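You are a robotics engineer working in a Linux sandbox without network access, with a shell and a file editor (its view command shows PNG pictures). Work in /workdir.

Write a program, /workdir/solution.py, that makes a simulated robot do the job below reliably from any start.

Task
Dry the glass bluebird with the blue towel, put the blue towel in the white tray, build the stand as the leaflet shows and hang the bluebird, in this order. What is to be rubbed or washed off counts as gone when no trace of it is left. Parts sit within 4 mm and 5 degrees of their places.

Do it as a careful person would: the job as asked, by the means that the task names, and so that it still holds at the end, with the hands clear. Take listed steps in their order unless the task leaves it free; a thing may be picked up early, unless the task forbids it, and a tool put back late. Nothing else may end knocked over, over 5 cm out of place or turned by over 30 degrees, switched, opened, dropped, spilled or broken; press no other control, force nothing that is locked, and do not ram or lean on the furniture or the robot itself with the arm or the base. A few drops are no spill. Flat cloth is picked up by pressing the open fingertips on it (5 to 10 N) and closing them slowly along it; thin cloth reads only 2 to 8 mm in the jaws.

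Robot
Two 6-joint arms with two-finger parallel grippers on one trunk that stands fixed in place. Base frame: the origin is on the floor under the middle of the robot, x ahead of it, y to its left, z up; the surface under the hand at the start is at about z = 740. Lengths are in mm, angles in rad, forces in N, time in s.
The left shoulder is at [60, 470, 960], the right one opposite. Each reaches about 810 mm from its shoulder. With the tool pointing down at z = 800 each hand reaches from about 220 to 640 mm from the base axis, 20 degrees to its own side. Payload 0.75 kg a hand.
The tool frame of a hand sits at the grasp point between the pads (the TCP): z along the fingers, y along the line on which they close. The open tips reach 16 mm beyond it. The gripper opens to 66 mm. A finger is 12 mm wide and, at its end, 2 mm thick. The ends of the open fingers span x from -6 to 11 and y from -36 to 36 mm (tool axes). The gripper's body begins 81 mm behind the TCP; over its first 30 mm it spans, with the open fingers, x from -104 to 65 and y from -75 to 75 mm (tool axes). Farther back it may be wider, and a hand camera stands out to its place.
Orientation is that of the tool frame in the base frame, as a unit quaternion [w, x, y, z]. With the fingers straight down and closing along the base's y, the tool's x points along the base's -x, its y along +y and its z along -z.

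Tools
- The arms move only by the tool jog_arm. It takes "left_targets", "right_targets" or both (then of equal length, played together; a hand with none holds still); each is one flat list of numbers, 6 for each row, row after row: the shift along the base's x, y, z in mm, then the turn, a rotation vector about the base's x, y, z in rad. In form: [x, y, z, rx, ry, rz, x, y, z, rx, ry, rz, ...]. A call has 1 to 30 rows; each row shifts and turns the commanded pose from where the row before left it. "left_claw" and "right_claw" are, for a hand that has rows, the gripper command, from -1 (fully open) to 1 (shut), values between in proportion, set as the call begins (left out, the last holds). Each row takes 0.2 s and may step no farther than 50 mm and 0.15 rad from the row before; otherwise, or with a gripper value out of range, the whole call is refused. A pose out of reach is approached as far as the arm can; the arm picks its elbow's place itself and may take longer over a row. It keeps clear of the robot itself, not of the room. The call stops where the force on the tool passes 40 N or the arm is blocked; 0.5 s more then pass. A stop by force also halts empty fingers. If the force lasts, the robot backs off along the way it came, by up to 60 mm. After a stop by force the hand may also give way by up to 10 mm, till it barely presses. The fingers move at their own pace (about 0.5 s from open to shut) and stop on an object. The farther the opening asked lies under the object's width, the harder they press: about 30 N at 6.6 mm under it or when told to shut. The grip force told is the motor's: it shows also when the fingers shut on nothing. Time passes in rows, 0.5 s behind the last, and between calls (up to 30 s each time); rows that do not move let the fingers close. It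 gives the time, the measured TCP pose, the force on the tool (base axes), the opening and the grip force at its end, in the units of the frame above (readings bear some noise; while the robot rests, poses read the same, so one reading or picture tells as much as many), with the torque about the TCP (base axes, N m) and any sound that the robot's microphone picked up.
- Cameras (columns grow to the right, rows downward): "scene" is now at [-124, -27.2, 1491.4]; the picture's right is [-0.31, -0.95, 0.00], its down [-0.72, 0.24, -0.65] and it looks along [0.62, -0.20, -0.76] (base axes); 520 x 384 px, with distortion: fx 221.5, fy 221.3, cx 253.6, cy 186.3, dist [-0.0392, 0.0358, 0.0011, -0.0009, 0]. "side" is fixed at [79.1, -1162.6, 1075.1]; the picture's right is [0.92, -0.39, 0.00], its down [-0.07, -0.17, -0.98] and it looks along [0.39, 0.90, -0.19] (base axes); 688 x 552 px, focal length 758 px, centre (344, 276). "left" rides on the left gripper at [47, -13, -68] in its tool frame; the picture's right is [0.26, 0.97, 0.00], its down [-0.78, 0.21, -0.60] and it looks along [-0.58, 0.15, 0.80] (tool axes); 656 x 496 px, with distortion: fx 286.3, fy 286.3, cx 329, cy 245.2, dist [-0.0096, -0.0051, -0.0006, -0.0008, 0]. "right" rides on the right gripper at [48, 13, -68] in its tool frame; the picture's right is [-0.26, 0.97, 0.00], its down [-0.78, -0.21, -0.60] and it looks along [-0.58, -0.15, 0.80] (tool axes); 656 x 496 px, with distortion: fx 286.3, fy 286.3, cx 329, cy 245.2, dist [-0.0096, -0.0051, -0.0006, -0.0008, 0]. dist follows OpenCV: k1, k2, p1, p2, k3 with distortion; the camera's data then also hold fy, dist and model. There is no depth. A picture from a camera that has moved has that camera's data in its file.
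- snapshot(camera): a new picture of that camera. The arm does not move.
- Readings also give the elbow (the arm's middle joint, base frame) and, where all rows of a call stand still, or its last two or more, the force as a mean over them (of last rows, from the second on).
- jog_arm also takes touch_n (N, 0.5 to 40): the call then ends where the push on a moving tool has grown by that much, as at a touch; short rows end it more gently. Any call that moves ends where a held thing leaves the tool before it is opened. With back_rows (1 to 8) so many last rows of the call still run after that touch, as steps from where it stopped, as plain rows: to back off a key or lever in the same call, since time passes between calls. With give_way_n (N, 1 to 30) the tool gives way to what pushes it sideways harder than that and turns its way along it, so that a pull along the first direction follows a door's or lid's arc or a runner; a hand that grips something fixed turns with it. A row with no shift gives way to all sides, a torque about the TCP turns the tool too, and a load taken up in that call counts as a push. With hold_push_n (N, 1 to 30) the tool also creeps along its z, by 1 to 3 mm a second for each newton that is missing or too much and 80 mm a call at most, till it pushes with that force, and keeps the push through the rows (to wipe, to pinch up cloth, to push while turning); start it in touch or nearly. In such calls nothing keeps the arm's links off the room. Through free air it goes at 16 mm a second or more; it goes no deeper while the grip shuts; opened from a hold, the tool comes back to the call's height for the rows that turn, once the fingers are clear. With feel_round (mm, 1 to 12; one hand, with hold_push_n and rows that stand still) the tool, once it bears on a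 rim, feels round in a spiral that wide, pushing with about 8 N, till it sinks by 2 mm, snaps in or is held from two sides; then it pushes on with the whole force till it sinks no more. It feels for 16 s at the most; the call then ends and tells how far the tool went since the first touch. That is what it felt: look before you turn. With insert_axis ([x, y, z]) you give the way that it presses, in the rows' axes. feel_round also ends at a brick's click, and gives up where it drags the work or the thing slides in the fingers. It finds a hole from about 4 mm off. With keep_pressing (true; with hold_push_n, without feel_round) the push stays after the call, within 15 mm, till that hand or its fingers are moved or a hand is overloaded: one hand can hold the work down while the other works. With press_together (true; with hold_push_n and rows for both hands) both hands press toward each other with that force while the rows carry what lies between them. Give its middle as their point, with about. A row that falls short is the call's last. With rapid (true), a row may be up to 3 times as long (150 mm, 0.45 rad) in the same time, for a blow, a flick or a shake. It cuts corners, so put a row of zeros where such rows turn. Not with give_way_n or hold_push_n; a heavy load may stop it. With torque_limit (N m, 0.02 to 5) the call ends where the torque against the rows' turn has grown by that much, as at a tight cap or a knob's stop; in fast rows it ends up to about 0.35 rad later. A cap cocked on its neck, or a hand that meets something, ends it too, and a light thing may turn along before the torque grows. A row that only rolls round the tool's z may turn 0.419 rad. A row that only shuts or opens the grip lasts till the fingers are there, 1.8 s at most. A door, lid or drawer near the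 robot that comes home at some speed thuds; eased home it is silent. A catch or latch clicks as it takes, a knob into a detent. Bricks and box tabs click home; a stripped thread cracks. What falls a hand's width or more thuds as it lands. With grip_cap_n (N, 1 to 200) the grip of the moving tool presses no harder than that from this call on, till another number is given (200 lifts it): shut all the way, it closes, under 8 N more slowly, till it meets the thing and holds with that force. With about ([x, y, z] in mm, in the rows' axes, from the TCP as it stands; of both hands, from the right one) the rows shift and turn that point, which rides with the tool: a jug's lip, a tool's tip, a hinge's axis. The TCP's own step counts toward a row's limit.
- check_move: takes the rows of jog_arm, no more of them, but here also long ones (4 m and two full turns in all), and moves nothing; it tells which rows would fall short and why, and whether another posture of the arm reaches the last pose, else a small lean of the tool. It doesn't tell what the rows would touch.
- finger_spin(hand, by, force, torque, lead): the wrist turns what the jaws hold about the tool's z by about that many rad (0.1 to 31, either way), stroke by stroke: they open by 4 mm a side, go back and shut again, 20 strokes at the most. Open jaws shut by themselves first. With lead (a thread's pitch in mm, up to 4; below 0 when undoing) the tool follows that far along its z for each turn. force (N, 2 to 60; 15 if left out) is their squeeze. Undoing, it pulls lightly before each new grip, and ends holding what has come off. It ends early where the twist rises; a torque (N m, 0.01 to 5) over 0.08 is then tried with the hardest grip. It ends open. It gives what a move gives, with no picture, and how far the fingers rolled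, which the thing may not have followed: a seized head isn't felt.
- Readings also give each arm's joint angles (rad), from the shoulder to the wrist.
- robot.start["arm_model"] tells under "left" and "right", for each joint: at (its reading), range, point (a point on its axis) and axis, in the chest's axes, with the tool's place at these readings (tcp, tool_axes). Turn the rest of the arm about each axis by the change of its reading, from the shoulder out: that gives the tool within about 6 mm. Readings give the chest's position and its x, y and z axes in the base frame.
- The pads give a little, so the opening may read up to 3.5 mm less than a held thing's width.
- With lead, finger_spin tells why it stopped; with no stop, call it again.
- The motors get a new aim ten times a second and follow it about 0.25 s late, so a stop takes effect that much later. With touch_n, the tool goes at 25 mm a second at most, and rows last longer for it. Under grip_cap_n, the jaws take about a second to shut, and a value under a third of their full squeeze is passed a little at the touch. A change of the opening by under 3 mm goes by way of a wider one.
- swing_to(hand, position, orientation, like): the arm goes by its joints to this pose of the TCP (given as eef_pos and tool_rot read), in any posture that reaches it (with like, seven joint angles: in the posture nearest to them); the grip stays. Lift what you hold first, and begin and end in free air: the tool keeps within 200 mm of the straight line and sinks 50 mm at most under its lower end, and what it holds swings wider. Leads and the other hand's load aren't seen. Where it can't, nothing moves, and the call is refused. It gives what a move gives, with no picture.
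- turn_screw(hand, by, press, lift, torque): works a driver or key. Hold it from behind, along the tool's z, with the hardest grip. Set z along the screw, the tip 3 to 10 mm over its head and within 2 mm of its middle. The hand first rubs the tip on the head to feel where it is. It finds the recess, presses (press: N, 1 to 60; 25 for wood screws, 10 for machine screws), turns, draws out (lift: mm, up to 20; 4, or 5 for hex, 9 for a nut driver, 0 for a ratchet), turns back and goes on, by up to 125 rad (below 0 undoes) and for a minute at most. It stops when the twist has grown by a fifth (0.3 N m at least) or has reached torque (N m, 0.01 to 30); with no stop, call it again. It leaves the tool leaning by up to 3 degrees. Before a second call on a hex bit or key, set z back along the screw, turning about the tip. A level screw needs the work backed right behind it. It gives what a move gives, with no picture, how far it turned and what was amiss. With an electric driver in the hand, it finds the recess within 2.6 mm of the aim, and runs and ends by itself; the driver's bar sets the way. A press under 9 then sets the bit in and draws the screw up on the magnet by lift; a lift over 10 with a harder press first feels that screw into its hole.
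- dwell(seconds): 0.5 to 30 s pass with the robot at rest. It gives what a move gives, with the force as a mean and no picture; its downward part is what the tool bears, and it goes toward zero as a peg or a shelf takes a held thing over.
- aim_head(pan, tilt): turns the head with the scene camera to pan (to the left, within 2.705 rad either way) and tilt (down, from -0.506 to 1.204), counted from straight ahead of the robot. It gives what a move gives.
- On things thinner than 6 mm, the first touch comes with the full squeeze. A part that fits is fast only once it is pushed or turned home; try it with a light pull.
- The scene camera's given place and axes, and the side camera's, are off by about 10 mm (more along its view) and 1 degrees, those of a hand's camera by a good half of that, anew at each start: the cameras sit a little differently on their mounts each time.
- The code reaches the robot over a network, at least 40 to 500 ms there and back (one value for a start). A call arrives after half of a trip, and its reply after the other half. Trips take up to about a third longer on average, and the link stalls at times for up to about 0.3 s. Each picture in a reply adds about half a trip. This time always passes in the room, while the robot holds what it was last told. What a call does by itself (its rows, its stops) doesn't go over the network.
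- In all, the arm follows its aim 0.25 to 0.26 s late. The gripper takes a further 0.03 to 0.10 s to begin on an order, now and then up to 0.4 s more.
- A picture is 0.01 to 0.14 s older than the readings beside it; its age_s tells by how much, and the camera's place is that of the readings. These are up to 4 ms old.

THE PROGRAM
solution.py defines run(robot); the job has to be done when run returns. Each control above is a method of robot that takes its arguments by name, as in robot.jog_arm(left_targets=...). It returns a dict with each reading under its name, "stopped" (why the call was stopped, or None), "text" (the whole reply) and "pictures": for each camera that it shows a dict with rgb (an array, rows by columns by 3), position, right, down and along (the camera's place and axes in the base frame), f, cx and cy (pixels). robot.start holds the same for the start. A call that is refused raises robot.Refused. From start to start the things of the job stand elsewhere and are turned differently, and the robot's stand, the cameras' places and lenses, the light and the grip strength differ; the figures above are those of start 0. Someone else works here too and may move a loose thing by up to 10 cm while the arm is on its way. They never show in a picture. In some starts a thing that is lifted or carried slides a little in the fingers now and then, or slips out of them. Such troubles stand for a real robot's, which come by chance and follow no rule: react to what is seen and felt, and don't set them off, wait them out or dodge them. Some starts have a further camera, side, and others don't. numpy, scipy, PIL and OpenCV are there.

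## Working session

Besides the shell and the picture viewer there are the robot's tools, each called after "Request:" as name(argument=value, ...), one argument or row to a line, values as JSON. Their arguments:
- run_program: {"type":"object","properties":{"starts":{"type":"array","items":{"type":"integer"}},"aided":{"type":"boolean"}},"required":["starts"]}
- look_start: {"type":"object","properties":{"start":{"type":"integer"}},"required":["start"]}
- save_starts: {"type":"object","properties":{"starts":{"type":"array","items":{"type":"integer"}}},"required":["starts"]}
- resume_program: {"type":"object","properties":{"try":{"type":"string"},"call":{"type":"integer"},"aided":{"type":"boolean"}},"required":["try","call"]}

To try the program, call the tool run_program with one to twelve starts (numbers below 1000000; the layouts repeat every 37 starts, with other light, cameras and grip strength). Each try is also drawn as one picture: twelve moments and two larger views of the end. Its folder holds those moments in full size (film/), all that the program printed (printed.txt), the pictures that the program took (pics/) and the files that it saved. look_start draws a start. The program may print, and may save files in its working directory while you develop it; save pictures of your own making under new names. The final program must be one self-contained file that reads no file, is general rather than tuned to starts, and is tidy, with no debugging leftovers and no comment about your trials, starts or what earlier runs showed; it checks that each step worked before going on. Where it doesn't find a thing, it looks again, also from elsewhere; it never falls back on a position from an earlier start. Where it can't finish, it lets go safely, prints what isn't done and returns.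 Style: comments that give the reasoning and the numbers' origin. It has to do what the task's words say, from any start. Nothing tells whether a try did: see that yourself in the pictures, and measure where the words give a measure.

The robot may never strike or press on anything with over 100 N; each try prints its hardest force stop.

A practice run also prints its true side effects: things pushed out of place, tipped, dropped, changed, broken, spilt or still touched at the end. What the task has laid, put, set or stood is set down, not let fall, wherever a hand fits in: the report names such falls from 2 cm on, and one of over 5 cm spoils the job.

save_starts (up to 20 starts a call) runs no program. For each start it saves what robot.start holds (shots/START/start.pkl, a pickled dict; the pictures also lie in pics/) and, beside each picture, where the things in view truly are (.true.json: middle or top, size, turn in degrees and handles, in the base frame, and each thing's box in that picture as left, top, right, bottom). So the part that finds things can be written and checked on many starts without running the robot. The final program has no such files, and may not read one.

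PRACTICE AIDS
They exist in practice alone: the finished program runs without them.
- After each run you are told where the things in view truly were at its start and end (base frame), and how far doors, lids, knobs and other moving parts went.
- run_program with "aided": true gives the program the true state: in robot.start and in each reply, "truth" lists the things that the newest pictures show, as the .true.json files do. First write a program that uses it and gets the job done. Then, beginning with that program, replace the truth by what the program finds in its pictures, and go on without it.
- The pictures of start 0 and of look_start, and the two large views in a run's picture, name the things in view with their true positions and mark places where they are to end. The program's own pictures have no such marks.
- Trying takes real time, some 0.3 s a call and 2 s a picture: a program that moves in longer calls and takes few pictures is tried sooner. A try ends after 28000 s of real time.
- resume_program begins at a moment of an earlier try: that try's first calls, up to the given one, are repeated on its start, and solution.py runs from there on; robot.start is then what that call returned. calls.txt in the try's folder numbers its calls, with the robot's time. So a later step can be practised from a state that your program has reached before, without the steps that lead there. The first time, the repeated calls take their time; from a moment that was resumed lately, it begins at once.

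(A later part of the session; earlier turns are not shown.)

```bash
cd /workdir && cat src/d_models.py src/d_things.py
```

```text
# ----------------------------------------------------------------------------------------------
# The things, measured in close pictures from the hands
# ----------------------------------------------------------------------------------------------
def finger_model(s):
    def across(a, b):
        return sorted((s * a, s * b))
    return [Prism((-13.8, 16.0, *across(3.5, 17.4), -20), (-1.15, 8.75, *across(0, 1.8), 16), DARK, 1.5, [(2, 0)])]


FINGERS = {s: finger_model(s) for s in (-1, 1)}
# The hump at a finger's root, as corners of its hull; it only serves to mask the picture.
FINGER_HUMP = np.array([(x, y, z) for x in (-18.5, 20.5) for y, z in ((4, -26), (19, -26), (29, -36), (33, -46), (28, -62), (4, -62))], float)


def finger_mask(view, mount, opening):
    mask = np.zeros((view.height, view.width), np.uint8)
    for s in (-1, 1):
        for corners in (FINGERS[s][0].corners, FINGER_HUMP * (1, s, 1)):
            hull = cv2.convexHull(view.pixel(corners + (0, s * opening / 2, 0), mount).astype(np.float32))
            cv2.fillConvexPoly(mask, np.round(hull).astype(np.int32), 1)
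    return cv2.dilate(mask, np.ones((7, 7), np.uint8)) > 0


# The base: origin under its middle, x along it, the name plate toward -y.
SLAB_TOP, SOCKET_TOP, SOCKET_X, SOCKET_RADIUS = 20.5, 34.0, 75.5, 9.7
BASE = [cuboid((-100, -45, 0), (100, 45, SLAB_TOP), DARK, 5.0, [(2, 0)]), rectangle((0, -31, SLAB_TOP + 0.3), 35.4, 9.25, GLOW, 3.0)]
for _x in (-SOCKET_X, SOCKET_X):
    BASE += [Cylinder((_x, 0, SLAB_TOP), (_x, 0, SOCKET_TOP), SOCKET_RADIUS, None),
             circle((_x, 0, SOCKET_TOP), SOCKET_RADIUS, GLOW), circle((_x, 0, SOCKET_TOP), 4.86, HOLE, n=12)]


# An upright: origin in its foot, z along it. Soft edges make brass look 0.3 mm thinner than it is.
ROD_LENGTH, ROD_SHOULDER = 206.0, 186.5
ROD = [Cylinder((0, 0, 30), (0, 0, 0), 4.4, YELLOW, 2.0, rim=True),
       Cylinder((0, 0, 30), (0, 0, ROD_SHOULDER), 4.4, YELLOW, 5.0, rim=True),
       Cylinder((0, 0, ROD_SHOULDER), (0, 0, 203.5), 2.55, YELLOW, 2.0),
       Cylinder((0, 0, 203.5), (0, 0, ROD_LENGTH), 2.55, YELLOW, 1.0, tip=1.2, rim=True)]

# Their holder: origin under the first hole, x along it. The third hole is empty.
HOLDER_TOP, HOLDER_FLOOR, HOLDER_HOLES = 36.5, 4.0, (0.0, 50.0)
HOLDER = [cuboid((-18.5, -15.7, 0), (125.5, 15.7, HOLDER_TOP), WARM, 5.0, [(2, 0)]), circle((106, 0, HOLDER_TOP), 3.7, HOLE, n=10)]

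# The bar: origin in its middle, x along it, the holes along z. It is the same either way up.
BAR_HALF = 8.0
BAR = [cuboid((-90.2, -7.7, -7.7), (90.2, 7.7, 7.7), WARM)]
for _up in (-1, 1):
    BAR += [circle((x, 0, _up * BAR_HALF), 3.3, HOLE, _up, 10) for x in (-SOCKET_X, SOCKET_X)]
    BAR += [rectangle((0, 0, _up * BAR_HALF), 3.3, 3.3, HOLE, 2.0, _up)]

# The hook: origin under the middle of its cube, the peg toward -z, the wire toward -y.
CUBE, PEG = 14.5, 19.3
WIRE = np.array([(0, -6.7, 6.2), (0, -20, 6.2), (0, -30.3, 1.4), (0, -42, 6.6)])
HOOK = [cuboid((-6.7, -6.7, 0), (6.7, 6.7, CUBE), YELLOW, 2.0, rounding=1.5),
        cuboid((-2.8, -2.8, 2.8 - PEG), (2.8, 2.8, 0), YELLOW, 2.0, [(2, 0), (2, 1)]),
        Prism((-1.6, 1.6, -1.6, 1.6, -PEG), (-2.8, 2.8, -2.8, 2.8, 2.8 - PEG), YELLOW, 1.5, [(2, 1)])]
HOOK += [Cylinder(a, b, 1.1, YELLOW, 2.0) for a, b in zip(WIRE, WIRE[1:])]

# The bird: origin under its middle as it lies, the ring toward +y, the beak toward +x. The panes
# were traced on a picture rectified to its face, each counter-clockwise.
BIRD_FACE, RING = 3.5, vec(-0.5, 75.0, 2.5)
PANES = [(BLUE, (-1.4, 65.2, -4.4, 57, -4.6, 43.7, -2.8, 37.9, 4, 27.2, 13.6, 23.4, 23.2, 14.7, 22, 22.8, 12.4, 38.6, 3.7, 48.8)),
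         (BLUE, (-52.7, 33.3, -51.5, 23.9, -44.4, 16.6, -28.2, 13.6, -15, 15.2, -17.4, 22.4, -29.9, 23.5, -41.2, 26.6)),
         (BLUE, (-44.2, 12.5, -42.3, 6.5, -35.6, 0.9, -24.3, -1.1, -2, 3, -13, 11.5, -25.7, 10.3)),
         (BLUE, (-14.2, 22.9, -7.9, 11.1, 0.7, 5.5, 7.3, 11.2, 19.4, 12.5, 11.7, 21.2, -1.2, 24.1)),
         (BLUE, (22.6, 8.8, 10.6, 9.1, 3.8, 3.8, 4.9, -3, 10.6, -10.2, 17.7, -3.5)),
         (BLUE, (-21.9, -5.1, -18, -9.3, -10.5, -11.6, 0.4, -6, 0.9, 0.9)),
         (BLUE, (-11.9, -14.9, -6, -18.8, 1.6, -16, 8.2, -11.5, 3.1, -7.9)),
         (BLUE, (-2.6, -31.4, -10, -41, -18.9, -57.9, -23.5, -71.7, -22.2, -80.3, -12.8, -74.8, -11.7, -55.8, -7.9, -48, -1.2, -41.8)),
         (BLUE, (-1.4, -44.9, -6, -50.7, -9.2, -59.5, -9.1, -74.4, -2.8, -74.4, 0.7, -70, -1, -62.7)),
         (BLUE, (33.9, 14.5, 38.7, 4.6, 46.2, 2.6, 44.9, 8, 39.8, 14)),
         (WARM, (30.9, 12.7, 25.6, 8.4, 23.4, -1.1, 16.5, -9.2, 25.2, -9, 32.4, -12.9, 35.7, -7.3, 41.4, -1.3, 36.2, 3)),
         (WARM, (2, -45.1, 2.6, -60.5, 8.3, -63.3, 16.3, -63.6, 24.2, -60.1, 30.3, -56.1, 16.4, -45.8)),
         (TEAL, (31.4, -25.2, 12.4, -38.4, 31.7, -52.9, 33.2, -44.3, 33.7, -29.8)),
         (BRIGHT, (-0.3, -27.6, 1.9, -36.4, 10.1, -35.2, 20.6, -29.7, 29.2, -21.2, 30.9, -15.1, 19, -11.5, 11.3, -13.1, 2.5, -20.1))]
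PANES = [(contrast, np.c_[np.reshape(xy, (-1, 2)), np.full(len(xy) // 2, BIRD_FACE)]) for contrast, xy in PANES]
BIRD = [Mark(corners, EZ, contrast, 4.0) for contrast, corners in PANES]

# The padded block that the bird lies on, in the bird's own axes.
BLOCK_TOP = 45.0
BLOCK = [cuboid((-39, -70, 0), (39, 56, BLOCK_TOP), None)]

# The tray: the outside of its rim, with corners of 15 mm radius.
TRAY_HALF, TRAY_TOP = vec(95.6, 83.0), 22.0
TRAY = [Mark([(*(np.sign(heading(a + np.pi / 4)[:2]) * (TRAY_HALF - 15) + 15 * heading(a + b)[:2]), TRAY_TOP)
              for a in np.arange(4) * np.pi / 2 for b in np.linspace(0, np.pi / 2, 4)], EZ, BRIGHT, 8.0)]

# The leaflet: a sheet of 420 x 300 mm that leans back; origin under its front edge, x along that.
LEAFLET_HALF, LEAFLET_TOP = 210.5, vec(0, 148, 267)
LEAFLET_SHEET = np.array([vec(-LEAFLET_HALF, 0, 4), vec(LEAFLET_HALF, 0, 4), LEAFLET_TOP + LEAFLET_HALF * EX, LEAFLET_TOP - LEAFLET_HALF * EX])
LEAFLET = [Mark(LEAFLET_SHEET, unit(np.cross(EX, LEAFLET_TOP)), BRIGHT, 14.0)]


# ----------------------------------------------------------------------------------------------
# How the things can be held. A grasp is the tool's pose in the thing's frame.
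# ----------------------------------------------------------------------------------------------
PAD_X = 3.5         # the middle of the pads, along the tool's x


def degrees(*a):
    return np.radians(np.arange(*a))


def leaning(tilt, toward, down=-EZ):
    return np.cos(tilt) * down + np.sin(tilt) * toward


class Grasps:
    """Each entry: the point between the pads, the line on which they close, the way the fingers
    point, how far the tips reach past that point, the thing's width there, and a cost. That gives
    two holds. With slants the open hand may also come askew, which reaches farther; the pads then
    square the thing up as they close. poses are all ways to come, hold tells what each leads to."""

    def __init__(self, entries, slants=(), play=16.0):
        holds, about_holds, poses, about_poses = [], [], [], []
        for point, closing, way, depth, width, cost in entries:
            for y in (unit(closing), -unit(closing)):
                R = np.column_stack([np.cross(y, way), y, way])
                for lean, twist, back in ((0, 0, 0), *slants):
                    S = R @ about(0, lean) @ about(2, twist)
                    slant = np.hypot(lean, twist)
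                    poses.append(pose(point - S @ (PAD_X, 0, 16 - depth + back), S))
                    about_poses.append((len(holds), slant, cost + (1.5 + 3 * slant + 0.3 * back if slant else 0)))
                holds.append(poses[-1 - len(slants)])
                about_holds.append((width, cost))
        self.holds, self.poses, self.play = np.array(holds), np.array(poses), play
        self.widths, self.hold_costs = np.array(about_holds).T
        hold, self.slants, self.costs = np.array(about_poses).T
        self.hold = hold.astype(int)


SLANTS = [(*np.radians((lean, twist)), back) for lean in (-26, -13, 0, 13, 26) for twist in (-20, 0, 20) for back in (0, 2.5) if lean or twist]


def rod_grasps():
    """A little above the middle; the shallow ones are for a rod that lies on the table."""
    return Grasps([(vec(0, 0, 110), heading(a + np.pi / 2), leaning(tilt, heading(a)), depth, 9.5, 0.4 * abs(tilt - 1.3) + cost)
                   for a in degrees(0, 360, 15) for tilt, depth, cost in
                   [(tilt, 10, 0) for tilt in degrees(45, 106, 15)] + [(tilt, 3.5 - 5.5 * abs(np.cos(tilt)), 1.5) for tilt in degrees(60, 106, 15)]])


def bar_grasps():
    return Grasps([(vec(x, 0, 0), np.cross(down, EX), leaning(tilt, EX, down), 4.5 - 1.5 * abs(tilt), 15.6, 0.5 * abs(tilt) + abs(x) / 60 + abs(down[1]))
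                   for tilt in degrees(-60, 61, 12) for x in (-40, 0, 40) for down in (EZ, -EZ, EY, -EY)], SLANTS)


def hook_grasps():
    """By the cube's two free sides; else by its front and back, with the tips stopping 2.5 mm short
    of the wire's axis; else, only to move it, by the peg."""
    sides = [(vec(0, 0, 8), EX, leaning(tilt, EY), 4, 13.6, 0.3 * abs(tilt)) for tilt in degrees(-180, 180, 12)]
    front = [(WIRE[0] * EZ, EY, leaning(tilt, EX), -2.5, 13.6, 0.8 + 0.25 * (10 - abs(6.7 * np.sin(tilt)) - abs(1.05 + 7.25 * np.cos(tilt))))
             for tilt in degrees(-180, 180, 12)]
    peg = [(vec(0, 0, -11), closing, leaning(tilt, np.cross(closing, EZ), EZ), 3, 5.8, 1.5) for closing in (EX, EY) for tilt in degrees(-90, 91, 30)]
    return Grasps(sides + front + peg, SLANTS, 14.0)


def bird_grasps():
    """Across the tail's root: one pad in the notch behind it (x = -7), one on the belly (x = 36.5)."""
    return Grasps([(vec(14.7, -29, 2.5), EX, leaning(tilt, EY), 1.5 - 2 * abs(tilt), 43.5, 2 * abs(tilt)) for tilt in degrees(-30, 31, 10)], play=10.0)


def base_grasps():
    """The slab is too wide for the jaws, so the base is held by a socket; the tips stay 2.5 mm off the slab."""
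    return Grasps([(vec(x, 0, 29), heading(a + np.pi / 2), leaning(tilt, heading(a)), (6 - 5 * np.sin(tilt)) / np.cos(tilt), 2 * SOCKET_RADIUS, 0.5 * tilt)
                   for x in (-SOCKET_X, SOCKET_X) for a in degrees(0, 360, 15) for tilt in degrees(0, 46, 15)])


def towel_grasps():
    """In its middle, with the lower corner of the fingertips 4 mm over what it lies on."""
    return Grasps([(vec(0, 0, 4 + 5 * np.sin(tilt)), heading(a + np.pi / 2), leaning(tilt, heading(a)), 0, 2, 1.5 * tilt + 0.2 * abs(np.sin(a)))
                   for a in degrees(0, 360, 15) for tilt in degrees(0, 41, 10)], play=64.0)


# ----------------------------------------------------------------------------------------------
# What the things look like from afar: groups of points that should show a colour class, or not
# ----------------------------------------------------------------------------------------------
def grid(xs, ys, z):
    return np.array([(x, y, z) for x in xs for y in ys], float)


def border(x0, x1, y0, y1, z, step):
    corners = np.array([(x0, y0, z), (x1, y0, z), (x1, y1, z), (x0, y1, z)], float)
    return np.vstack([spaced(a, b, step) for a, b in zip(corners, np.roll(corners, -1, 0))])


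def ring(centre, radius, n):
    return np.array([centre + radius * heading(a) for a in np.arange(n) * 2 * np.pi / n])


def pane_middles(contrast):
    return np.array([0.35 * corners[k] + 0.65 * corners.mean(0) for c, corners in PANES if c is contrast for k in (0, len(corners) // 2)])


def on_sheet(points):
    return at(SHEET_FRAME, points[:, [0, 2, 1]])


SHEET_FRAME = pose(R=about(0, -np.arctan2(LEAFLET_TOP[1], LEAFLET_TOP[2])))
LOOKS = {
    "base": [("warm", grid(range(-28, 29, 14), (-35, -27), SLAB_TOP)), ("dark", border(-92, 92, -17, 38, SLAB_TOP, 22)),
             ("warm", np.vstack([ring(vec(x, 0, SOCKET_TOP), 7, 6) for x in (-SOCKET_X, SOCKET_X)])),
             ("not dark", border(-116, 116, -61, 61, 10, 24))],
    "upright": [("brass", spaced(vec(0, 0, 0), vec(0, 0, ROD_LENGTH), 10)),
                ("not brass", np.vstack([spaced(vec(0, y, 0), vec(0, y, ROD_LENGTH), 30) for y in (-13, 13)]))],
    "holder": [("warm", border(-13, 120, -9, 9, 30, 16)), ("not warm", border(-38, 145, -36, 36, 18, 20)),
               *[("warm", spaced(vec(x, 0, 60), vec(x, 0, 180), 15)) for x in HOLDER_HOLES]],
    "bar": [("warm", border(-86, 86, -4, 4, 4, 12)), ("not warm", border(-103, 103, -21, 21, 0, 14))],
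    "cube": [("brass", np.vstack([np.zeros(3), ring(0, 4.5, 6)])), ("not brass", ring(0, 19, 14))],
    "bird": [("navy", pane_middles(BLUE)), ("warm", pane_middles(WARM)), ("not dark", pane_middles(BRIGHT)),
             ("not navy", border(-62, 56, -90, 78, BIRD_FACE, 24))],
    "tray": [("white", grid(range(-75, 76, 25), range(-60, 61, 24), 5)), ("not white", border(-108, 108, -96, 96, 12, 22))],
    "leaflet": [("dark", on_sheet(grid(range(70, 181, 22), (50, 92), 0))), ("dark", on_sheet(spaced(vec(-68, 54, 0), vec(10, 34, 0), 12))),
                ("white", on_sheet(border(-195, 195, 14, 285, 0, 25))), ("white", on_sheet(grid((-98, 34), range(20, 121, 20), 0))),
                ("not white", np.vstack([grid(range(-200, 201, 40), (-18,), 0), grid((-232, 232), range(-5, 36, 10), 0)]))],
}


class Kind:
    """rests: the ways it may lie on the table. twins: the poses that look much the same from afar.
    covers: the solids whose colours might be taken for another thing's."""

    def __init__(self, edges=(), solids=(), grasps=None, rests=(np.eye(4),), twins=(), covers=slice(None)):
        self.edges, self.solids, self.grasps, self.rests, self.twins = edges, solids, grasps, np.array(rests), (np.eye(4), *twins)
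        self.covers = solids[covers]
        self.balls = np.vstack([np.zeros((0, 4))] + [box.balls() for box in solids])
        self.corners = np.vstack([np.zeros((0, 3))] + [at(box.frame, box.half * list(itertools.product((-1, 1), repeat=3))) for box in solids])


# The hook lies as an arch on its peg and wire (leaning by 32 degrees), on a side, on its back or on its head.
HOOK_RESTS = [pose((0, 0, 16.8), about(0, 0.56)), pose((0, 0, 6.9), about(1, np.pi / 2)), pose((0, 0, 6.9), about(1, -np.pi / 2)),
              pose((0, 0, 6.9), about(0, -np.pi / 2)), pose((0, 0, CUBE), about(0, np.pi))]
KINDS = {
    "base": Kind(BASE, [Box((-100, -45, 0), (100, 45, SLAB_TOP)), Box((-36, -41, 19), (36, -21, 21))]
                 + [Box((x - 9.7, -9.7, SLAB_TOP), (x + 9.7, 9.7, SOCKET_TOP)) for x in (-SOCKET_X, SOCKET_X)], base_grasps(), covers=slice(1, None)),
    "upright": Kind(ROD, [Box((-4.5, -4.5, z), (4.5, 4.5, z + ROD_LENGTH / 2)) for z in (0, ROD_LENGTH / 2)], rod_grasps(),
                    [pose((-ROD_LENGTH / 2, 0, 4.7), about(1, np.pi / 2))], [pose((0, 0, ROD_LENGTH), about(0, np.pi))]),
    "holder": Kind(HOLDER, [Box((-19, -16, 0), (126, 16, HOLDER_TOP))]),
    "bar": Kind(BAR, [Box((x, -8, -8), (x + 90, 8, 8)) for x in (-90, 0)], bar_grasps(), [pose((0, 0, BAR_HALF))], [pose(R=about(0, np.pi / 2))]),
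    "hook": Kind(HOOK, [Box((-6.7, -6.7, 0), (6.7, 6.7, CUBE)), Box((-3, -3, -PEG), (3, 3, 0)), Box((-1.5, -43, 0), (1.5, -6.7, 7.5))],
                 hook_grasps(), HOOK_RESTS),
    "bird": Kind(BIRD, [Box((-53, -12, 0), (47, 36, 5)), Box((-8, 36, 0), (22, 66, 5)), Box((-7, 66, 1), (6, 82, 4)),
                        Box((-3, -46, 0), (33, -12, 5)), Box((-25, -82, 0), (33, -46, 5))], bird_grasps(), [pose((0, 0, BLOCK_TOP)), np.eye(4)]),
    "block": Kind(BLOCK, [Box((-39, -70, 0), (39, 56, BLOCK_TOP))]),
    "tray": Kind(TRAY, [Box((-96, -83, 0), (96, 83, 4))] + [Box((x - 5, -83, 0), (x + 5, 83, 24)) for x in (-91, 91)]
                 + [Box((-96, y - 5, 0), (96, y + 5, 24)) for y in (-78, 78)], twins=[pose(R=about(2, np.pi / 2))], covers=slice(0)),
    "towel": Kind((), [Box((-75, -85, 0), (75, 85, 20))], towel_grasps(), covers=slice(0)),
    "leaflet": Kind(LEAFLET, [Box((-LEAFLET_HALF, -3, 0), (LEAFLET_HALF, 60, norm(LEAFLET_TOP)), SHEET_FRAME)]),
}
KINDS.update({"finger%+d" % s: Kind(FINGERS[s]) for s in (-1, 1)})


def kind_of(name):
    return KINDS[name.split()[-1]]
```

```bash
cd /workdir && cat src/d_things_search.py src/e_belief.py
```

```text
# ----------------------------------------------------------------------------------------------
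# Searching pictures for a thing, with no guess of where it is
# ----------------------------------------------------------------------------------------------
def on_table(p):
    """The part of the table that the arms can work on."""
    return (p[..., 0] > 190) & (p[..., 0] < 900) & (p[..., 1] > -850) & (p[..., 1] < 560)


def climb(poses, score, steps, rng, keep=60):
    """Random hill climbing from the best of the poses; steps gives each round's spread."""
    values = score(poses)
    for spread in steps:
        best = np.argsort(-values)[:keep]
        poses, values, keep = poses[best], values[best], max(8, int(0.8 * keep))
        d = rng.normal(size=(600 // len(best), len(best), 6)) * spread
        tried = pose(poses[:, :3, 3] + d[..., :3], about(2, d[..., 5]) @ about(1, d[..., 4]) @ about(0, d[..., 3]) @ poses[:, :3, :3])
        tried = np.concatenate([poses[None], tried])
        values = score(tried.reshape(-1, 4, 4)).reshape(len(tried), -1)
        poses, values = tried[values.argmax(0), np.arange(len(best))], values.max(0)
    return poses[values.argmax()], float(values.max())


class Sight:
    """A view together with the depth at which known things and the other arm cover it."""

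    def __init__(self, view, boxes):
        self.view, self.eye = view, view.camera[:3, 3]
        rays = view.ray(np.mgrid[1.5:view.width:4, 1.5:view.height:4].T)
        depth = np.min([np.full(rays.shape[:2], 1e4)] + [box.entry(self.eye, rays, 3.0) for box in boxes], 0)
        for *centre, radius in view.arms:
            along = rays @ (centre - self.eye)
            depth[(along > 0) & (norm(centre - self.eye) ** 2 - along ** 2 < radius ** 2)] = 0
        self.depth = np.where(view.hidden, 0, cv2.resize(depth, (view.width, view.height), interpolation=cv2.INTER_NEAREST))
        self.depth[[0, -1]] = self.depth[:, [0, -1]] = 0

    def read(self, points, image, behind=20.0):
        """The image at the points, and whether these are in sight. What is known hides a point
        unless it lies more than behind past it, for there the colour is that thing's own."""
        u, v = np.moveaxis(np.clip(self.view.pixel(points) + 0.5, 0, (self.view.width - 1, self.view.height - 1)).astype(int), -1, 0)
        return image[v, u], self.depth[v, u] > np.linalg.norm(points - self.eye, axis=-1) + behind

    def trust(self, points):
        """Flat and far views mislead: things overlap in them, and an error of the camera weighs more."""
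        line = self.eye - points
        far = np.linalg.norm(line, axis=-1)
        return ramp(line[..., 2] / far, 0.25, 0.7) * ramp(far, 900, 350)

    def off_brass(self):
        """How many pixels each pixel lies outside (below 0: inside) the brass, glints filled in."""
        brass = ndimage.binary_fill_holes(cv2.GaussianBlur(self.view.colours["brass"], (0, 0), 0.7) > 0.42)
        return np.where(brass, 0.5 - ndimage.distance_transform_edt(brass), ndimage.distance_transform_edt(~brass) - 0.5)

    def hook_misfit(self, cube, rng):
        """A function of hook poses: by how many mm, on average, the hook sticks out of the brass
        and the brass about the cube out of the hook."""
        scale = (cube - self.eye) @ self.view.camera[:3, 2] / self.view.focal[0]
        pixels = np.argwhere((self.off_brass < 0) & (self.depth > norm(cube - self.eye) + 30))[:, ::-1]
        pixels = pixels[np.linalg.norm(pixels - self.view.pixel(cube), axis=1) * scale < 55]
        pixels = rng.permutation(pixels)[:70].astype(np.float32)

        def misfit(poses):
            centres = at(poses, HOOK_BALLS[:, :3])
            off, seen = self.read(centres, self.off_brass, 0)
            out = np.where(seen, np.clip(off * scale + 0.8 * HOOK_BALLS[:, 3], 0, 8), 1.5).mean(1)
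            if not len(pixels):
                return out + 8
            apart = np.linalg.norm(self.view.pixel(centres).astype(np.float32)[:, None] - pixels[:, None], axis=-1)
            return out + np.clip((apart * scale - HOOK_BALLS[:, 3]).min(-1), 0, 6).mean(1)
        return misfit


def colour_at(sights, colour, points, trusts, unseen=0.45):
    """How far the points show a colour class, as a mean over the views that see them."""
    total, weight = 0.03 * unseen, 0.03
    for sight, trust in zip(sights, trusts):
        values, seen = sight.read(points, sight.view.colours[colour.split()[-1]])
        total, weight = total + trust * seen * (1 - values if colour.startswith("not") else values), weight + trust * seen
    return total / weight


def likeness(sights, looks, poses):
    """From 0 to 1; a geometric mean, so that each group of points must agree."""
    trusts = [sight.trust(at(poses, looks[0][1].mean(0)[None]) * (1, 1, 0) + TABLE * EZ) for sight in sights]
    return np.exp(np.mean([np.log(0.03 + colour_at(sights, colour, at(poses, points), trusts).mean(-1)) for colour, points in looks], 0)) - 0.03


def search(sights, looks, rests, rng, allowed=on_table):
    """The likeliest pose and its likeness. Each guess puts a point of the first group on a pixel
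    of its colour."""
    (colour, points), guesses = looks[0], []
    for sight in sights:
        pixels, n = np.argwhere((sight.view.colours[colour] > 0.5) & (sight.depth > 0))[:, ::-1], 1000 + 4000 // len(sights)
        spots = sight.view.on_level(pixels, TABLE + at(rests[0], points)[:, 2].mean())
        # Far pixels cover more of the table, so they are drawn more often.
        chance = sight.trust(spots) * allowed(spots) * sight.read(spots, sight.depth, 0)[1] * ((spots - sight.eye) ** 2).sum(1)
        if chance.any():
            guess = pose(R=about(2, rng.uniform(-np.pi, np.pi, n))) @ rests[rng.integers(len(rests), size=n)]
            offsets = at(guess, points)[np.arange(n), rng.integers(len(points), size=n)]
            spots = sight.view.on_level(rng.choice(pixels, n, p=chance / chance.sum()), TABLE + offsets[:, 2:])
            guesses.append(shifted(guess, spots - offsets))
    if not guesses:
        return None, 0.0
    size = np.linalg.norm(points - points.mean(0), axis=1).max() + 40
    middle = pose(np.vstack([p for _, p in looks]).mean(0))       # turn about the middle
    best, value = climb(np.vstack(guesses) @ middle, lambda T: likeness(sights, looks, T @ inv(middle)) * allowed(T[:, :3, 3]),
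                        [s * size / 120 * vec(1, 1, 0, 0, 0, 1.3 / size) for s in (14, 12, 10, 8, 6, 5, 4, 3, 2, 1.5)], rng)
    return best @ inv(middle), value


def find_cube(sights, rng, allowed):
    """The middle of the hook's cube, which may lie on the table or lean on something, and its likeness."""
    T, value = search(sights, LOOKS["cube"], pose(np.outer((15, 7, 11, 19, 23, 28, 34), EZ)), rng, allowed)
    return (None if T is None else T[:3, 3]), value


# About the middle of its cube.
HOOK_MIDDLE = pose((0, 0, CUBE / 2))
HOOK_BALLS = np.vstack([[(0, 0, CUBE / 2, 7)], [(x, y, CUBE / 2 + z, 3.5) for x in (-3.6, 3.6) for y in (-3.6, 3.6) for z in (-4, 4)],
                        balls_along((0, 0, -3), (0, 0, -16.5), 3.0), *[balls_along(a, b, 1.2, 4.5)[1:] for a, b in zip(WIRE, WIRE[1:])]])
HOOK_BALLS[:, 2] -= CUBE / 2


def find_hook(sights, cube, rng):
    """The pose in which the hook best explains the brass in close views, and its misfit. It may
    lie, stand or lean in any way, so all turns are tried."""
    misfits = [sight.hook_misfit(cube, rng) for sight in sights]

    def score(poses):
        sunk = np.clip(TABLE - 1.5 - (at(poses, HOOK_BALLS[:, :3])[..., 2] - HOOK_BALLS[:, 3]).min(1), 0, None)
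        return -sum(misfit(poses) for misfit in misfits) / len(misfits) - 0.1 * sunk

    best, value = climb(pose(cube + 1.5 * rng.normal(size=(3000, 3)), Rotation.random(3000, rng).as_matrix()), score,
                        [s * vec(1, 1, 1, 0.08, 0.08, 0.08) for s in (3, 2.5, 2.5, 2, 2, 1.5, 1.5, 1, 1, 0.7, 0.7, 0.5, 0.4, 0.3)], rng)
    return best @ inv(HOOK_MIDDLE), -value


def find_towel(sights, step=4):
    """The pose of the largest light blue patch (y along its longer side). A patch that runs out
    of sight has no known middle and does not count."""
    cells = np.mgrid[190:900:step, -700:560:step, TABLE + 10:TABLE + 11].T[0]
    trusts = [sight.trust(cells) for sight in sights]
    blue, open_ = (colour_at(sights, "blue", cells, trusts, unseen) for unseen in (0, 1))
    labels, count = ndimage.label(ndimage.binary_opening(ndimage.binary_closing(blue > 0.4, iterations=2), iterations=2))
    if not count:
        return None
    cloth = labels == 1 + np.argmax(np.bincount(labels.ravel())[1:])
    rim = ndimage.binary_dilation(cloth, iterations=3) & ~cloth
    if cloth.sum() * step ** 2 < 60 * 80 or np.mean((open_ - blue)[rim] > 0.5) > 0.3:
        return None
    middle, (width, length), angle = cv2.minAreaRect(cells[cloth][:, :2].astype(np.float32))
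    return flat(*(cells[cloth][:, :2].mean(0) + middle) / 2, np.radians(angle + 90 * (width > length)))


def glints(view, T, step=0.4):
    """For each pane of the bird at T its brightest small spot, in units of the table's brightness;
    NaN where the pane is out of sight. Dry glass is even, while each bead of water glints."""
    plane = np.mgrid[-60:55:step, -90:75:step, BIRD_FACE:BIRD_FACE + 1].T[0]
    pixels = view.pixel(at(T, plane))
    face = cv2.GaussianBlur(view.sample(pixels), (0, 0), 0.3 / step)
    spots = cv2.morphologyEx(face, cv2.MORPH_TOPHAT, cv2.getStructuringElement(cv2.MORPH_ELLIPSE, (9, 9))).mean(-1)
    peaks, seen, out = spots == ndimage.maximum_filter(spots, 5), view.sees(pixels, 8), []
    for _, corners in PANES:
        pane = cv2.fillPoly(np.zeros(spots.shape, np.uint8), [np.round((corners[:, :2] - plane[0, 0, :2]) / step).astype(np.int32)], 1)
        inner = cv2.distanceTransform(pane, cv2.DIST_L2, 5) * step > 2.0        # clear of the bright lead
        out.append((spots * peaks)[inner & seen].max() if seen[inner].mean() > 0.8 else np.nan)
    return np.array(out)

# ----------------------------------------------------------------------------------------------
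# What is known. One Kalman filter holds the errors of both arms and of the cameras' mounts along
# with the poses of the things, so every picture of a known thing also calibrates the arm.
# ----------------------------------------------------------------------------------------------
# An arm's error: six joint offsets, the shift (3) and lean (2) of its foot, the hand's sag and the
# shoulder's. The spreads cover the 2 to 6 degrees and few millimetres that the readings may be off.
ARM_ERROR = vec(0, -0.004, 0, 0, 0, 0, 0, 0, -2, 0, 0, -0.005, 0)
ARM_SPREAD = vec(0.025, 0.012, 0.012, 0.05, 0.025, 0.04, 3, 3, 3, 0.006, 0.006, 0.002, 0.004)
# What that leaves unexplained at one posture; it fades as the arm moves on.
SLACK_SPREAD = vec(0.5, 0.5, 0.5, 0.003, 0.003, 0.003)
MOUNT_SPREAD = vec(6, 6, 6, 0.008, 0.008, 0.008)
# The part of one fit's error that more edge points would not average away.
FIT_FLOOR = vec(0.12, 0.12, 0.12, 0.0015, 0.0015, 0.0015)
FOUND_SPREAD = vec(3, 3, 3, 0.05, 0.05, 0.03)       # of a pose that a search gives
BLOOM = 0.35        # px by which blur may shift all edges of a thing outward or inward


def lying(shift, yaw):
    """The spread of a thing that rests flat on the table."""
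    return vec(shift, shift, 0.1, 0.001, 0.001, yaw)


def loose(shift, angle):
    return vec(shift, shift, shift, angle, angle, angle)


def spread_about(spread, lever):
    """The covariance of a pose whose errors are the given ones at a point lever short of its origin."""
    J = carried_to(np.eye(6), lever)
    return J @ np.diag(np.square(spread)) @ J.T


def bent_arm(side, q, error):
    """The true tool pose for read joints q; q or error may be an array."""
    e = np.asarray(error, float)
    q = q + e[..., :6]
    q[..., 1] += e[..., 12] * np.sin(q[..., 1] + UPPER_KINK)
    T = forward(side, q)[0]
    lean = about(0, e[..., 9]) @ about(1, e[..., 10])
    p = (lean @ (T[..., :3, 3] - SHOULDER[side])[..., None])[..., 0] + SHOULDER[side] + e[..., 6:9]
    sag = e[..., 11:12] * np.cross(T[..., :3, 2] - 0.16 * T[..., :3, 0], -EZ)
    return pose(p, about(0, sag[..., 0]) @ about(1, sag[..., 1]) @ lean @ T[..., :3, :3])


def carried_to(J, lever):
    """The Jacobian of a pose's nudge, for a point that lies lever away on the same body."""
    return np.vstack([J[:3] + np.cross(J[3:].T, lever).T, J[3:]])


class Belief:
    def __init__(self):
        self.value, self.slot, self.parent, self.joints = {}, {}, {}, {}
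        self.P = np.zeros((0, 0))

    def put(self, name, value, spread, parent=None):
        """Sets a vector or a pose (in the parent's frame) anew. spread may be a covariance."""
        cov = np.diag(np.square(spread)) if np.ndim(spread) == 1 else spread
        if name not in self.slot:
            self.slot[name] = slice(len(self.P), len(self.P) + len(cov))
            self.P = np.pad(self.P, (0, len(cov)))
        s = self.slot[name]
        self.P[s, :], self.P[:, s] = 0, 0
        self.P[s, s] = cov
        self.value[name], self.parent[name] = np.array(value, float), parent

    def attach(self, name, parent):
        """From now on the thing moves with parent (None: it stays put). What is known of it is kept."""
        J = self.jacobian(name) if parent is None else self.relative(name, parent)
        outer = np.eye(4) if parent is None else self[parent]
        change = np.eye(len(self.P))
        change[self.slot[name]] = np.kron(np.eye(2), outer[:3, :3].T) @ J
        self.value[name], self.parent[name], self.P = inv(outer) @ self[name], parent, change @ self.P @ change.T

    def loosen(self, name, spread):
        s = self.slot[name]
        self.P[s, s] += np.diag(np.square(spread)) if np.ndim(spread) == 1 else spread

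    def doubt(self, name):
        return np.sqrt(np.diag(self.P)[self.slot[name]])

    def move_arm(self, side, q):
        way = norm((q - self.joints.get(side, q)) * vec(1, 1, 1, 0.5, 0.5, 0.3))
        self.joints[side] = q
        if way > 1e-4:
            keep, s = np.exp(-0.05 - way / 0.4), self.slot[side + " slack"]
            self.value[side + " slack"] = keep * self.value[side + " slack"]
            self.P[s, :] *= keep
            self.P[:, s] *= keep
            self.P[s, s] += np.diag(SLACK_SPREAD ** 2) * (1 - keep ** 2)

    def tool_at(self, side, q, value=None):
        value = value or self.value
        T, slack = bent_arm(side, q, value[side]), value[side + " slack"]
        return pose(T[..., :3, 3] + slack[:3], turn(slack[3:]) @ T[..., :3, :3])

    def __getitem__(self, name):
        return self.frame(name, self.value)

    def frame(self, name, value):
        if name in SHOULDER:
            return self.tool_at(name, self.joints[name], value)
        return value[name] if self.parent[name] is None else self.frame(self.parent[name], value) @ value[name]

    def jacobian(self, name):
        """How a frame is nudged (base axes, about its origin) by a change of the state."""
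        J = np.zeros((6, len(self.P)))
        if name in SHOULDER:
            steps = np.vstack([0 * ARM_SPREAD, np.diag(0.01 * ARM_SPREAD)])
            T = bent_arm(name, self.joints[name], self.value[name] + steps)
            d = np.c_[T[1:, :3, 3] - T[0, :3, 3], turn_of(T[1:, :3, :3] @ T[0, :3, :3].T)]
            J[:, self.slot[name]] = d.T / (0.01 * ARM_SPREAD)
            J[:, self.slot[name + " slack"]] = np.eye(6)
        elif self.parent[name] is None:
            J[:, self.slot[name]] = np.eye(6)
        else:
            outer = self[self.parent[name]]
            J = carried_to(self.jacobian(self.parent[name]), self[name][:3, 3] - outer[:3, 3])
            J[:, self.slot[name]] += np.kron(np.eye(2), outer[:3, :3])
        return J

    def relative(self, name, other):
        """How name is nudged as seen from other."""
        return self.jacobian(name) - carried_to(self.jacobian(other), self[name][:3, 3] - self[other][:3, 3])

    def between(self, name, point, other):
        """The covariance (base axes) of a point of one thing as seen from another."""
        J = carried_to(self.relative(name, other), self[name][:3, :3] @ point)[:3]
        return J @ self.P @ J.T

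    def changed(self, step):
        return {name: nudged(v, step[self.slot[name]]) if v.ndim == 2 else v + step[self.slot[name]]
                for name, v in self.value.items()}

    def measure(self, H, miss, spread):
        """Takes in that H @ (change of the state) should be miss."""
        H = np.atleast_2d(H)
        gain = self.P @ H.T @ np.linalg.inv(H @ self.P @ H.T + np.diag(np.square(np.atleast_1d(spread))))
        self.value = self.changed(gain @ np.atleast_1d(miss))
        self.P -= gain @ H @ self.P
        self.P = (self.P + self.P.T) / 2

    def fit(self, views, names, blockers=(), tries=1, rng=None, found=None):
        """Fits the named things' outlines to the views, from the present guess (or from where a
        search has found the first thing) and from tries - 1 draws about it. Returns the best Fit;
        nothing changes until it is accepted."""
        pairs = [(view, k) for view in views for k in range(len(names))]
        H = np.vstack([self.relative(names[k], view.name) for view, k in pairs])
        first, P, best = np.zeros(len(self.P)), self.P, None
        if found is not None:
            gain = P @ H[:6].T @ np.linalg.inv(H[:6] @ P @ H[:6].T + np.diag(FOUND_SPREAD ** 2))
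            first, P = gain @ gap_between(self[names[0]], found), P - gain @ H[:6] @ P
        for attempt in range(tries):
            start = first
            if attempt:
                w, v = np.linalg.eigh(P)
                start = first + 1.2 * v @ (np.sqrt(np.maximum(w, 0)) * rng.normal(size=len(w)))
            fit = Fit(self, pairs, list(names) + list(blockers), H, start, H @ P @ H.T)
            if best is None or fit.score > best.score:
                best = fit
            if best.share > 0.9 and best.surprise < 12:
                break
        return best

    def state(self):
        return dict(self.value), dict(self.slot), dict(self.parent), self.P.copy()

    def restore(self, state):
        self.value, self.slot, self.parent, self.P = dict(state[0]), dict(state[1]), dict(state[2]), state[3].copy()

    def accept(self, fit):
        self.value = self.changed(fit.step)
        self.P -= fit.gain @ fit.H @ self.P
        self.P = (self.P + self.P.T) / 2


class Fit:
    """An iterated Kalman update on edge points, sought within an ever smaller reach."""

    def __init__(self, belief, pairs, names, H, step, doubt):
        self.H, self.step, self.gain = H, step, np.zeros(H.T.shape)
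        self.count = self.matched = 0
        self.share, self.surprise, self.score, self.parts = 0.0, 0.0, -1e9, {}
        PH = belief.P @ H.T
        S, size = H @ PH, len(H)
        reach = None
        while True:
            value = belief.changed(self.step)
            things = [(kind_of(n).edges, belief.frame(n, value)) for n in names]
            seen = []
            for i, (view, k) in enumerate(pairs):
                camera, T = belief.frame(view.name, value), things[k][1]
                rows = visible_outline(view, camera, things, k)
                if len(rows) > 3:
                    seen.append((slice(6 * i, 6 * i + 6), view, camera, T, rows, names[k]))
            if not seen:
                return
            if reach is None:           # begin as wide as the outline may be off
                wide = [np.sqrt(np.mean(np.sum((G @ doubt[s, s]) * G, 1))) for s, view, camera, T, rows, _ in seen
                        for G in [self.slopes(view, camera, T, rows, n) for n in np.eye(2)]]
                reach = float(np.clip(3 * max(wide), 4, 24))
            terms = []
            for s, view, camera, T, rows, name in seen:
                edge, normal, strength = find_edges(view, camera, T, rows, reach)
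                miss = ((edge - view.pixel(at(T, rows[:, :3]), camera)) * normal).sum(1)
                terms.append((s, self.slopes(view, camera, T, rows, normal), miss, np.clip(strength / 0.04 - 0.25, 0, 1), name))
            now = after = H @ self.step
            for scale in (1.0, 0.5, 0.3, 0.25):
                N, pull = np.zeros((size, size)), np.zeros(size)
                for s, G, miss, trust, _ in terms:
                    w = trust / (1 + ((miss - G @ (after - now)[s]) / (scale * reach)) ** 2) ** 2 / (0.3 + 0.25 * reach) ** 2
                    GW = (G - w @ G / (w.sum() + BLOOM ** -2)).T * w       # a bloom of the whole outline tells nothing
                    soften = np.linalg.inv(np.eye(6) + GW @ G * FIT_FLOOR ** 2)
                    N[s, s], pull[s] = soften @ GW @ G, soften @ GW @ (miss + G @ now[s])
                damp = np.linalg.inv(np.eye(size) + N @ S)
                after = S @ damp @ pull
            self.step, self.gain = PH @ damp @ pull, PH @ damp @ N
            if reach == 2:
                break
            reach = max(2, reach * 0.72)
        self.surprise = float(after @ damp @ pull)       # chi-square of the change
        for s, G, miss, trust, name in terms:
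            good = int(((trust > 0.3) & (np.abs(miss - G @ (after - now)[s]) < 1.0)).sum())
            self.parts[name] = np.add(self.parts.get(name, 0), (good, len(miss)))
        self.matched, self.count = np.sum(list(self.parts.values()), 0)
        self.share = self.matched / self.count
        self.score = self.matched - 0.5 * (self.count - self.matched) - 0.3 * self.surprise

    @staticmethod
    def slopes(view, camera, T, rows, normal):
        """Pixels along the normals for each nudge of the thing."""
        points = at(T, rows[:, :3])
        here = view.pixel(points, camera)
        g = np.stack([((view.pixel(points + 0.05 * e, camera) - here) * normal).sum(1) for e in np.eye(3)], 1) / 0.05
        return np.hstack([g, np.cross(points - T[:3, 3], g)])
```

```bash
cd /workdir && cat src/f_arm.py
```

```text
# ----------------------------------------------------------------------------------------------
# The arms. All poses given to an Arm are true ones; it turns them into commands.
# ----------------------------------------------------------------------------------------------
# A joint stays put until its command leads by the edge of a friction band: LAG_WIDTH to either
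# side of a middle that gravity shifts by LAG_SAG for each 300 mm of the joint's lever. Both were
# measured in slow steps to and fro; they differ by a third from one start to another.
LAG_WIDTH = vec(0.002, 0.011, 0.006, 0.002, 0.003, 0.002)
LAG_SAG = vec(0, 0.011, 0.005, 0.012, 0.004, 0)
LAG_LOCAL = vec(0.0015, 0.004, 0.003, 0.003, 0.003, 0.002)      # what that leaves open at one posture
SEEN_STEP = vec(0.0011, 0.0011, 0.0013, 0.003, 0.002, 0.004)    # a smaller change is lost in the encoders' steps


def arm_jacobian(side, q):
    T = forward(side, q + 1e-4 * np.vstack([np.zeros(6), np.eye(6)]))[0]
    return np.c_[T[1:, :3, 3] - T[0, :3, 3], turn_of(T[1:, :3, :3] @ T[0, :3, :3].T)].T / 1e-4


class Lag:
    """A Kalman filter on how far the commands lead the joints. Its state: the error of the tracked
    command (the robot never tells it), then for each joint the sag, the width and both edges' rest."""

    def __init__(self, side):
        self.side = side
        self.x = np.r_[np.zeros(6), LAG_SAG, LAG_WIDTH, np.zeros(12)]
        self.P = np.diag(np.r_[np.zeros(6), 0.3 * LAG_SAG, 0.3 * LAG_WIDTH, LAG_LOCAL, LAG_LOCAL] ** 2)

    def lose_command(self):
        self.P[:6], self.P[:, :6] = 0, 0
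        self.P[:6, :6] = np.diag(loose(4.0, 0.012) ** 2)

    def rows(self, q, push):
        J = arm_jacobian(self.side, q)
        frame = np.eye(6)
        frame[3:, 3:] = forward(self.side, q)[0][:3, :3]
        return np.hstack([-np.linalg.solve(J, frame)] + [np.diag(d) for d in (J[2] / 300, push, (1 + push) / 2, (1 - push) / 2)])

    def lead(self, q, push):
        return self.rows(q, push) @ self.x

    def learn(self, q, push, lead, which, way):
        """Takes in the leads of the joints that slid; returns the tracked command's correction."""
        keep = np.exp(-0.02 - way / 0.4)
        self.x[18:] *= keep
        self.P[18:] *= keep
        self.P[:, 18:] *= keep
        self.P[18:, 18:] += np.diag(np.tile(LAG_LOCAL, 2) ** 2) * (1 - keep ** 2)
        H = self.rows(q, push)[which]
        noise = (0.5 * SEEN_STEP + min(way, 0.3) * 0.008)[which]        # a fast joint coasts into its band
        gain = self.P @ H.T @ np.linalg.inv(H @ self.P @ H.T + np.diag(noise ** 2))
        self.x += gain @ np.clip(lead[which] - H @ self.x, -0.04, 0.04)
        self.P -= gain @ H @ self.P
        error, self.x[:6] = self.x[:6].copy(), 0
        return error


class Arm:
    def __init__(self, rig, side):
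        self.rig, self.side, self.belief = rig, side, rig.belief
        self.held, self.least_gap, self.grey = None, 0.0, None
        self.way_on, self.way_back = [], []         # tool poses that it is about to pass, and that lead out of touch
        self.lens = View(rig.last["pictures"][side])
        self.told_mount = inv(self.reading()) @ self.lens.told
        self.lag = Lag(side)
        self.belief.put(side, ARM_ERROR, ARM_SPREAD)
        self.belief.put(side + " slack", np.zeros(6), SLACK_SPREAD)
        self.belief.put(side + " camera", self.told_mount, MOUNT_SPREAD, side)
        self.belief.move_arm(side, inverse(side, self.reading()))
        self.guess_command()

    def guess_command(self):
        q, self.push = self.belief.joints[self.side], np.zeros(6)
        self.command = forward(self.side, q + self.lag.lead(q, self.push))[0]
        self.lag.lose_command()

    def value(self, name):
        return self.rig.last[self.side + "_" + name]

    def reading(self):
        w, x, y, z = self.value("tool_rot")
        return pose(self.value("eef_pos"), Rotation.from_quat([x, y, z, w]).as_matrix())

    @property
    def tool(self):
        return self.belief[self.side]

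    @property
    def opening(self):
        return max(float(self.value("finger_gap")), 0.0)

    def read_joints(self, T):
        """The joint readings at which the tool truly stands at T (any array of poses)."""
        want = inverse(self.side, T)
        q = want - self.belief.value[self.side][:6]
        for _ in range(3):
            q = q + np.nan_to_num(want - inverse(self.side, self.belief.tool_at(self.side, q)))
        return q

    @property
    def other(self):
        return self.rig.right if self.side == "left" else self.rig.left

    @property
    def posture(self):
        return inverse(self.side, self.tool)

    def balls(self, q, opening=None, load=True):
        T, elbow, wrist = forward(self.side, q)
        own = [finger_balls(self.opening if opening is None else opening), palm_balls(self.side)]
        if load and self.held:
            own.append(moved_balls(self.belief.value[self.held], kind_of(self.held).balls))
        return np.concatenate([moved_balls(T, np.vstack(own)), link_balls(self.side, elbow, wrist)], -2)

    def room(self, q, ignore=(), opening=None, load=True):
        """The least gap to anything, the other arm included, for any array of true postures."""
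        mine = self.balls(np.nan_to_num(q), opening, load)
        least = clearance(mine, self.rig.obstacles(ignore))
        if "other arm" not in ignore:
            theirs = self.other.balls(inverse(self.other.side, np.array([self.other.tool, *self.other.way_on]))).reshape(-1, 4)
            theirs = theirs[np.isfinite(theirs).all(1)]
            flat_ = mine.reshape(-1, 4)
            square = (flat_[:, :3] ** 2).sum(1)[:, None] + (theirs[:, :3] ** 2).sum(1) - 2 * flat_[:, :3] @ theirs[:, :3].T
            gaps = (np.sqrt(np.maximum(square, 0)) - theirs[:, 3]).min(1) - flat_[:, 3]
            least = np.minimum(least, gaps.reshape(mine.shape[:-1]).min(-1) - 8)
        return least

    def strain(self, T, opening, ignore=(), slack=0.0):
        """A cost for each of an array of tool poses: it grows toward the joints' limits and toward
        things near the fingers or the arm, and is infinite where the empty hand cannot be."""
        q = inverse(self.side, T)
        bend, palm = joint_room(q) + 0.02 * slack, palm_balls(self.side)
        cost, ok = np.full(bend.shape, np.inf), bend > 0.03
        ok &= (T[..., 2, :3] @ palm[:, :3].T + T[..., 2, 3:] - palm[:, 3]).min(-1) > TABLE
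        if ok.any():
            _, first, again = np.unique(np.round(q[ok], 4), axis=0, return_index=True, return_inverse=True)
            balls, n = self.balls(q[ok][first], opening, load=False), 2 * len(FINGER_BALLS)
            boxes = self.rig.obstacles(ignore)
            fingers, rest = (clearance(part, boxes)[again.ravel()] + slack for part in (balls[:, :n], balls[:, n:]))
            cost[ok] = np.where((fingers > 0) & (rest > 3), 0.25 / (bend[ok] + 0.1) + 1 / (np.abs(fingers) + 0.7) + 8 / (np.abs(rest) + 3), np.inf)
        return cost

    def send(self, commands, **options):
        """Plays commanded poses. It is a trouble if the arm is stopped or loses what it holds."""
        for k in range(0, len(commands), 30):
            rows = []
            for T in commands[k:k + 30]:
                rows += [float(x) for x in gap_between(self.command, T)]
                self.command = T
            try:
                reply = self.rig.call("jog_arm", **{self.side + "_targets": rows}, **options)
                stopped = reply["stopped"] or ("out of reach" if "out of reach" in reply["text"] else None)
            except self.rig.robot.Refused as refusal:
                stopped = str(refusal)
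            if stopped or "hold_push_n" in options:
                self.guess_command()
            self.rig.check_grips()
            if stopped and "feel_round" not in options:
                raise Trouble("the %s arm was stopped: %s" % (self.side, stopped))

    def follow(self, poses):
        """Moves through true poses, one to a row. Each joint's command leads by what friction will
        hold back, and a first row takes that up where a joint turns round."""
        before = self.belief.joints[self.side]
        q = np.vstack([before, self.read_joints(np.array(poses))])
        if not np.isfinite(q).all():
            raise Trouble("a pose is out of the %s arm's reach" % self.side)
        commands, anchor, moved = [], before.copy(), np.zeros(6)
        for k in range(1, len(q)):
            ahead = q[min(k + 1, len(q) - 1)] - anchor
            moves = np.abs(ahead) > SEEN_STEP
            push = np.where(moves, np.sign(ahead), self.push if k > 1 else 0)
            anchor = np.where(moves, q[k], anchor)
            if k == 1 and np.any(push * (push - self.push)):
                commands.append(q[0] + self.lag.lead(q[0], push))
            moved = np.where(push == self.push, moved, 0) + q[k] - q[k - 1]
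            self.push = push
            commands.append(q[k] + self.lag.lead(q[k], push))
        commands += commands[-1:]
        rows, last = [], self.command
        for T in forward(self.side, np.array(commands))[0]:
            d = gap_between(last, T)
            n = int(max(norm(d[:3]) / 49, norm(d[3:]) / 0.148)) + 1
            rows += [nudged(last, d * (k + 1) / n) for k in range(n)]
            last = T
        self.send(rows)
        if not self.rig.touching:
            now = self.belief.joints[self.side]
            short = (q[-1] - now) * self.push
            told = (moved * self.push - short > 0.5 * SEEN_STEP) | (short > SEEN_STEP)
            error = self.lag.learn(now, self.push, commands[-1] - now, told & (self.push != 0), norm(q[-1] - before))
            self.command = pose(self.command[:3, 3] + error[:3], self.command[:3, :3] @ turn(error[3:]))

    def line(self, *poses, speed=40.0):
        """In straight lines through the poses, at about that many mm a second."""
        rows = []
        for start, end in zip((self.tool, *poses), poses):
            d = gap_between(start, end)
            n = int(max(norm(d[:3]), 150 * norm(d[3:])) / (0.2 * speed)) + 1
            rows += [nudged(start, d * (k + 1) / n) for k in range(n)]
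        self.follow(rows)

    def miss(self, T, point=(0, 0, 0)):
        """How far a point of the tool frame is from where it would be at T."""
        return norm(at(self.tool, point) - at(T, point))

    def settle(self, T, tolerance=0.8, point=(0, 0, 0)):
        for _ in range(3):
            self.line(T, speed=25)
            if self.miss(T, point) < tolerance:
                break

    def travel(self, T, margin=20.0, speed=180.0):
        """To T through free air; tells whether there was a way."""
        start, goal = self.posture, inverse(self.side, T)
        if joint_room(goal) < -0.05:
            return False
        ends = np.array([start, goal])
        tight, places = self.room(ends) - 1.5, forward(self.side, ends)[0][:, :3, 3]
        if tight[1] < -1.5:
            return False

        def free(q):        # the margin may be less near an end that has less room itself
            far = np.linalg.norm(forward(self.side, q)[0][:, None, :3, 3] - places, axis=-1)
            return self.room(q) > np.minimum(margin, (tight + 0.15 * far).min(1))

        path = find_path(start, goal, free, self.rig.rng)
        if path is None:
            return False
        dense = forward(self.side, np.vstack([np.linspace(a, b, int(norm(b - a) / 0.01) + 2)[1:] for a, b in zip(path, path[1:])]))[0]
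        steps = np.maximum(np.linalg.norm(np.diff(dense[:, :3, 3], axis=0), axis=1),
                           300 * np.linalg.norm(np.diff(dense[:, :3, :3], axis=0), axis=(1, 2)) / np.sqrt(2))
        way = np.r_[0, np.cumsum(steps)]
        n = int(way[-1] / (0.2 * speed)) + 3
        share = np.arange(1, n + 1) / n
        share -= np.sin(2 * np.pi * share) / (2 * np.pi) * min(1.0, 3.0 / n + 0.15)    # ease in and out
        self.way_back = []
        self.follow(dense[np.minimum(np.searchsorted(way, share * way[-1] - 1e-6), len(dense) - 1)])
        return True

    def jaws(self, opening):
        self.send([self.command], **{self.side + "_claw": float(np.clip(1 - opening / 33.0, -1, 1))})

    def look(self):
        view = View(self.rig.robot.snapshot(camera=self.side)["pictures"][self.side])
        self.belief.move_arm(self.side, inverse(self.side, view.told @ inv(self.told_mount)))
        view.name, view.camera = self.side + " camera", self.belief[self.side + " camera"]
        view.hidden = finger_mask(view, self.belief.value[view.name], self.opening)
        view.arms = self.other.balls(self.other.posture, load=False)
        if self.grey is None:       # the first look is at the table, and the exposure never changes
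            self.grey = view.table_colour()
        view.balance(self.grey)
        return view
```

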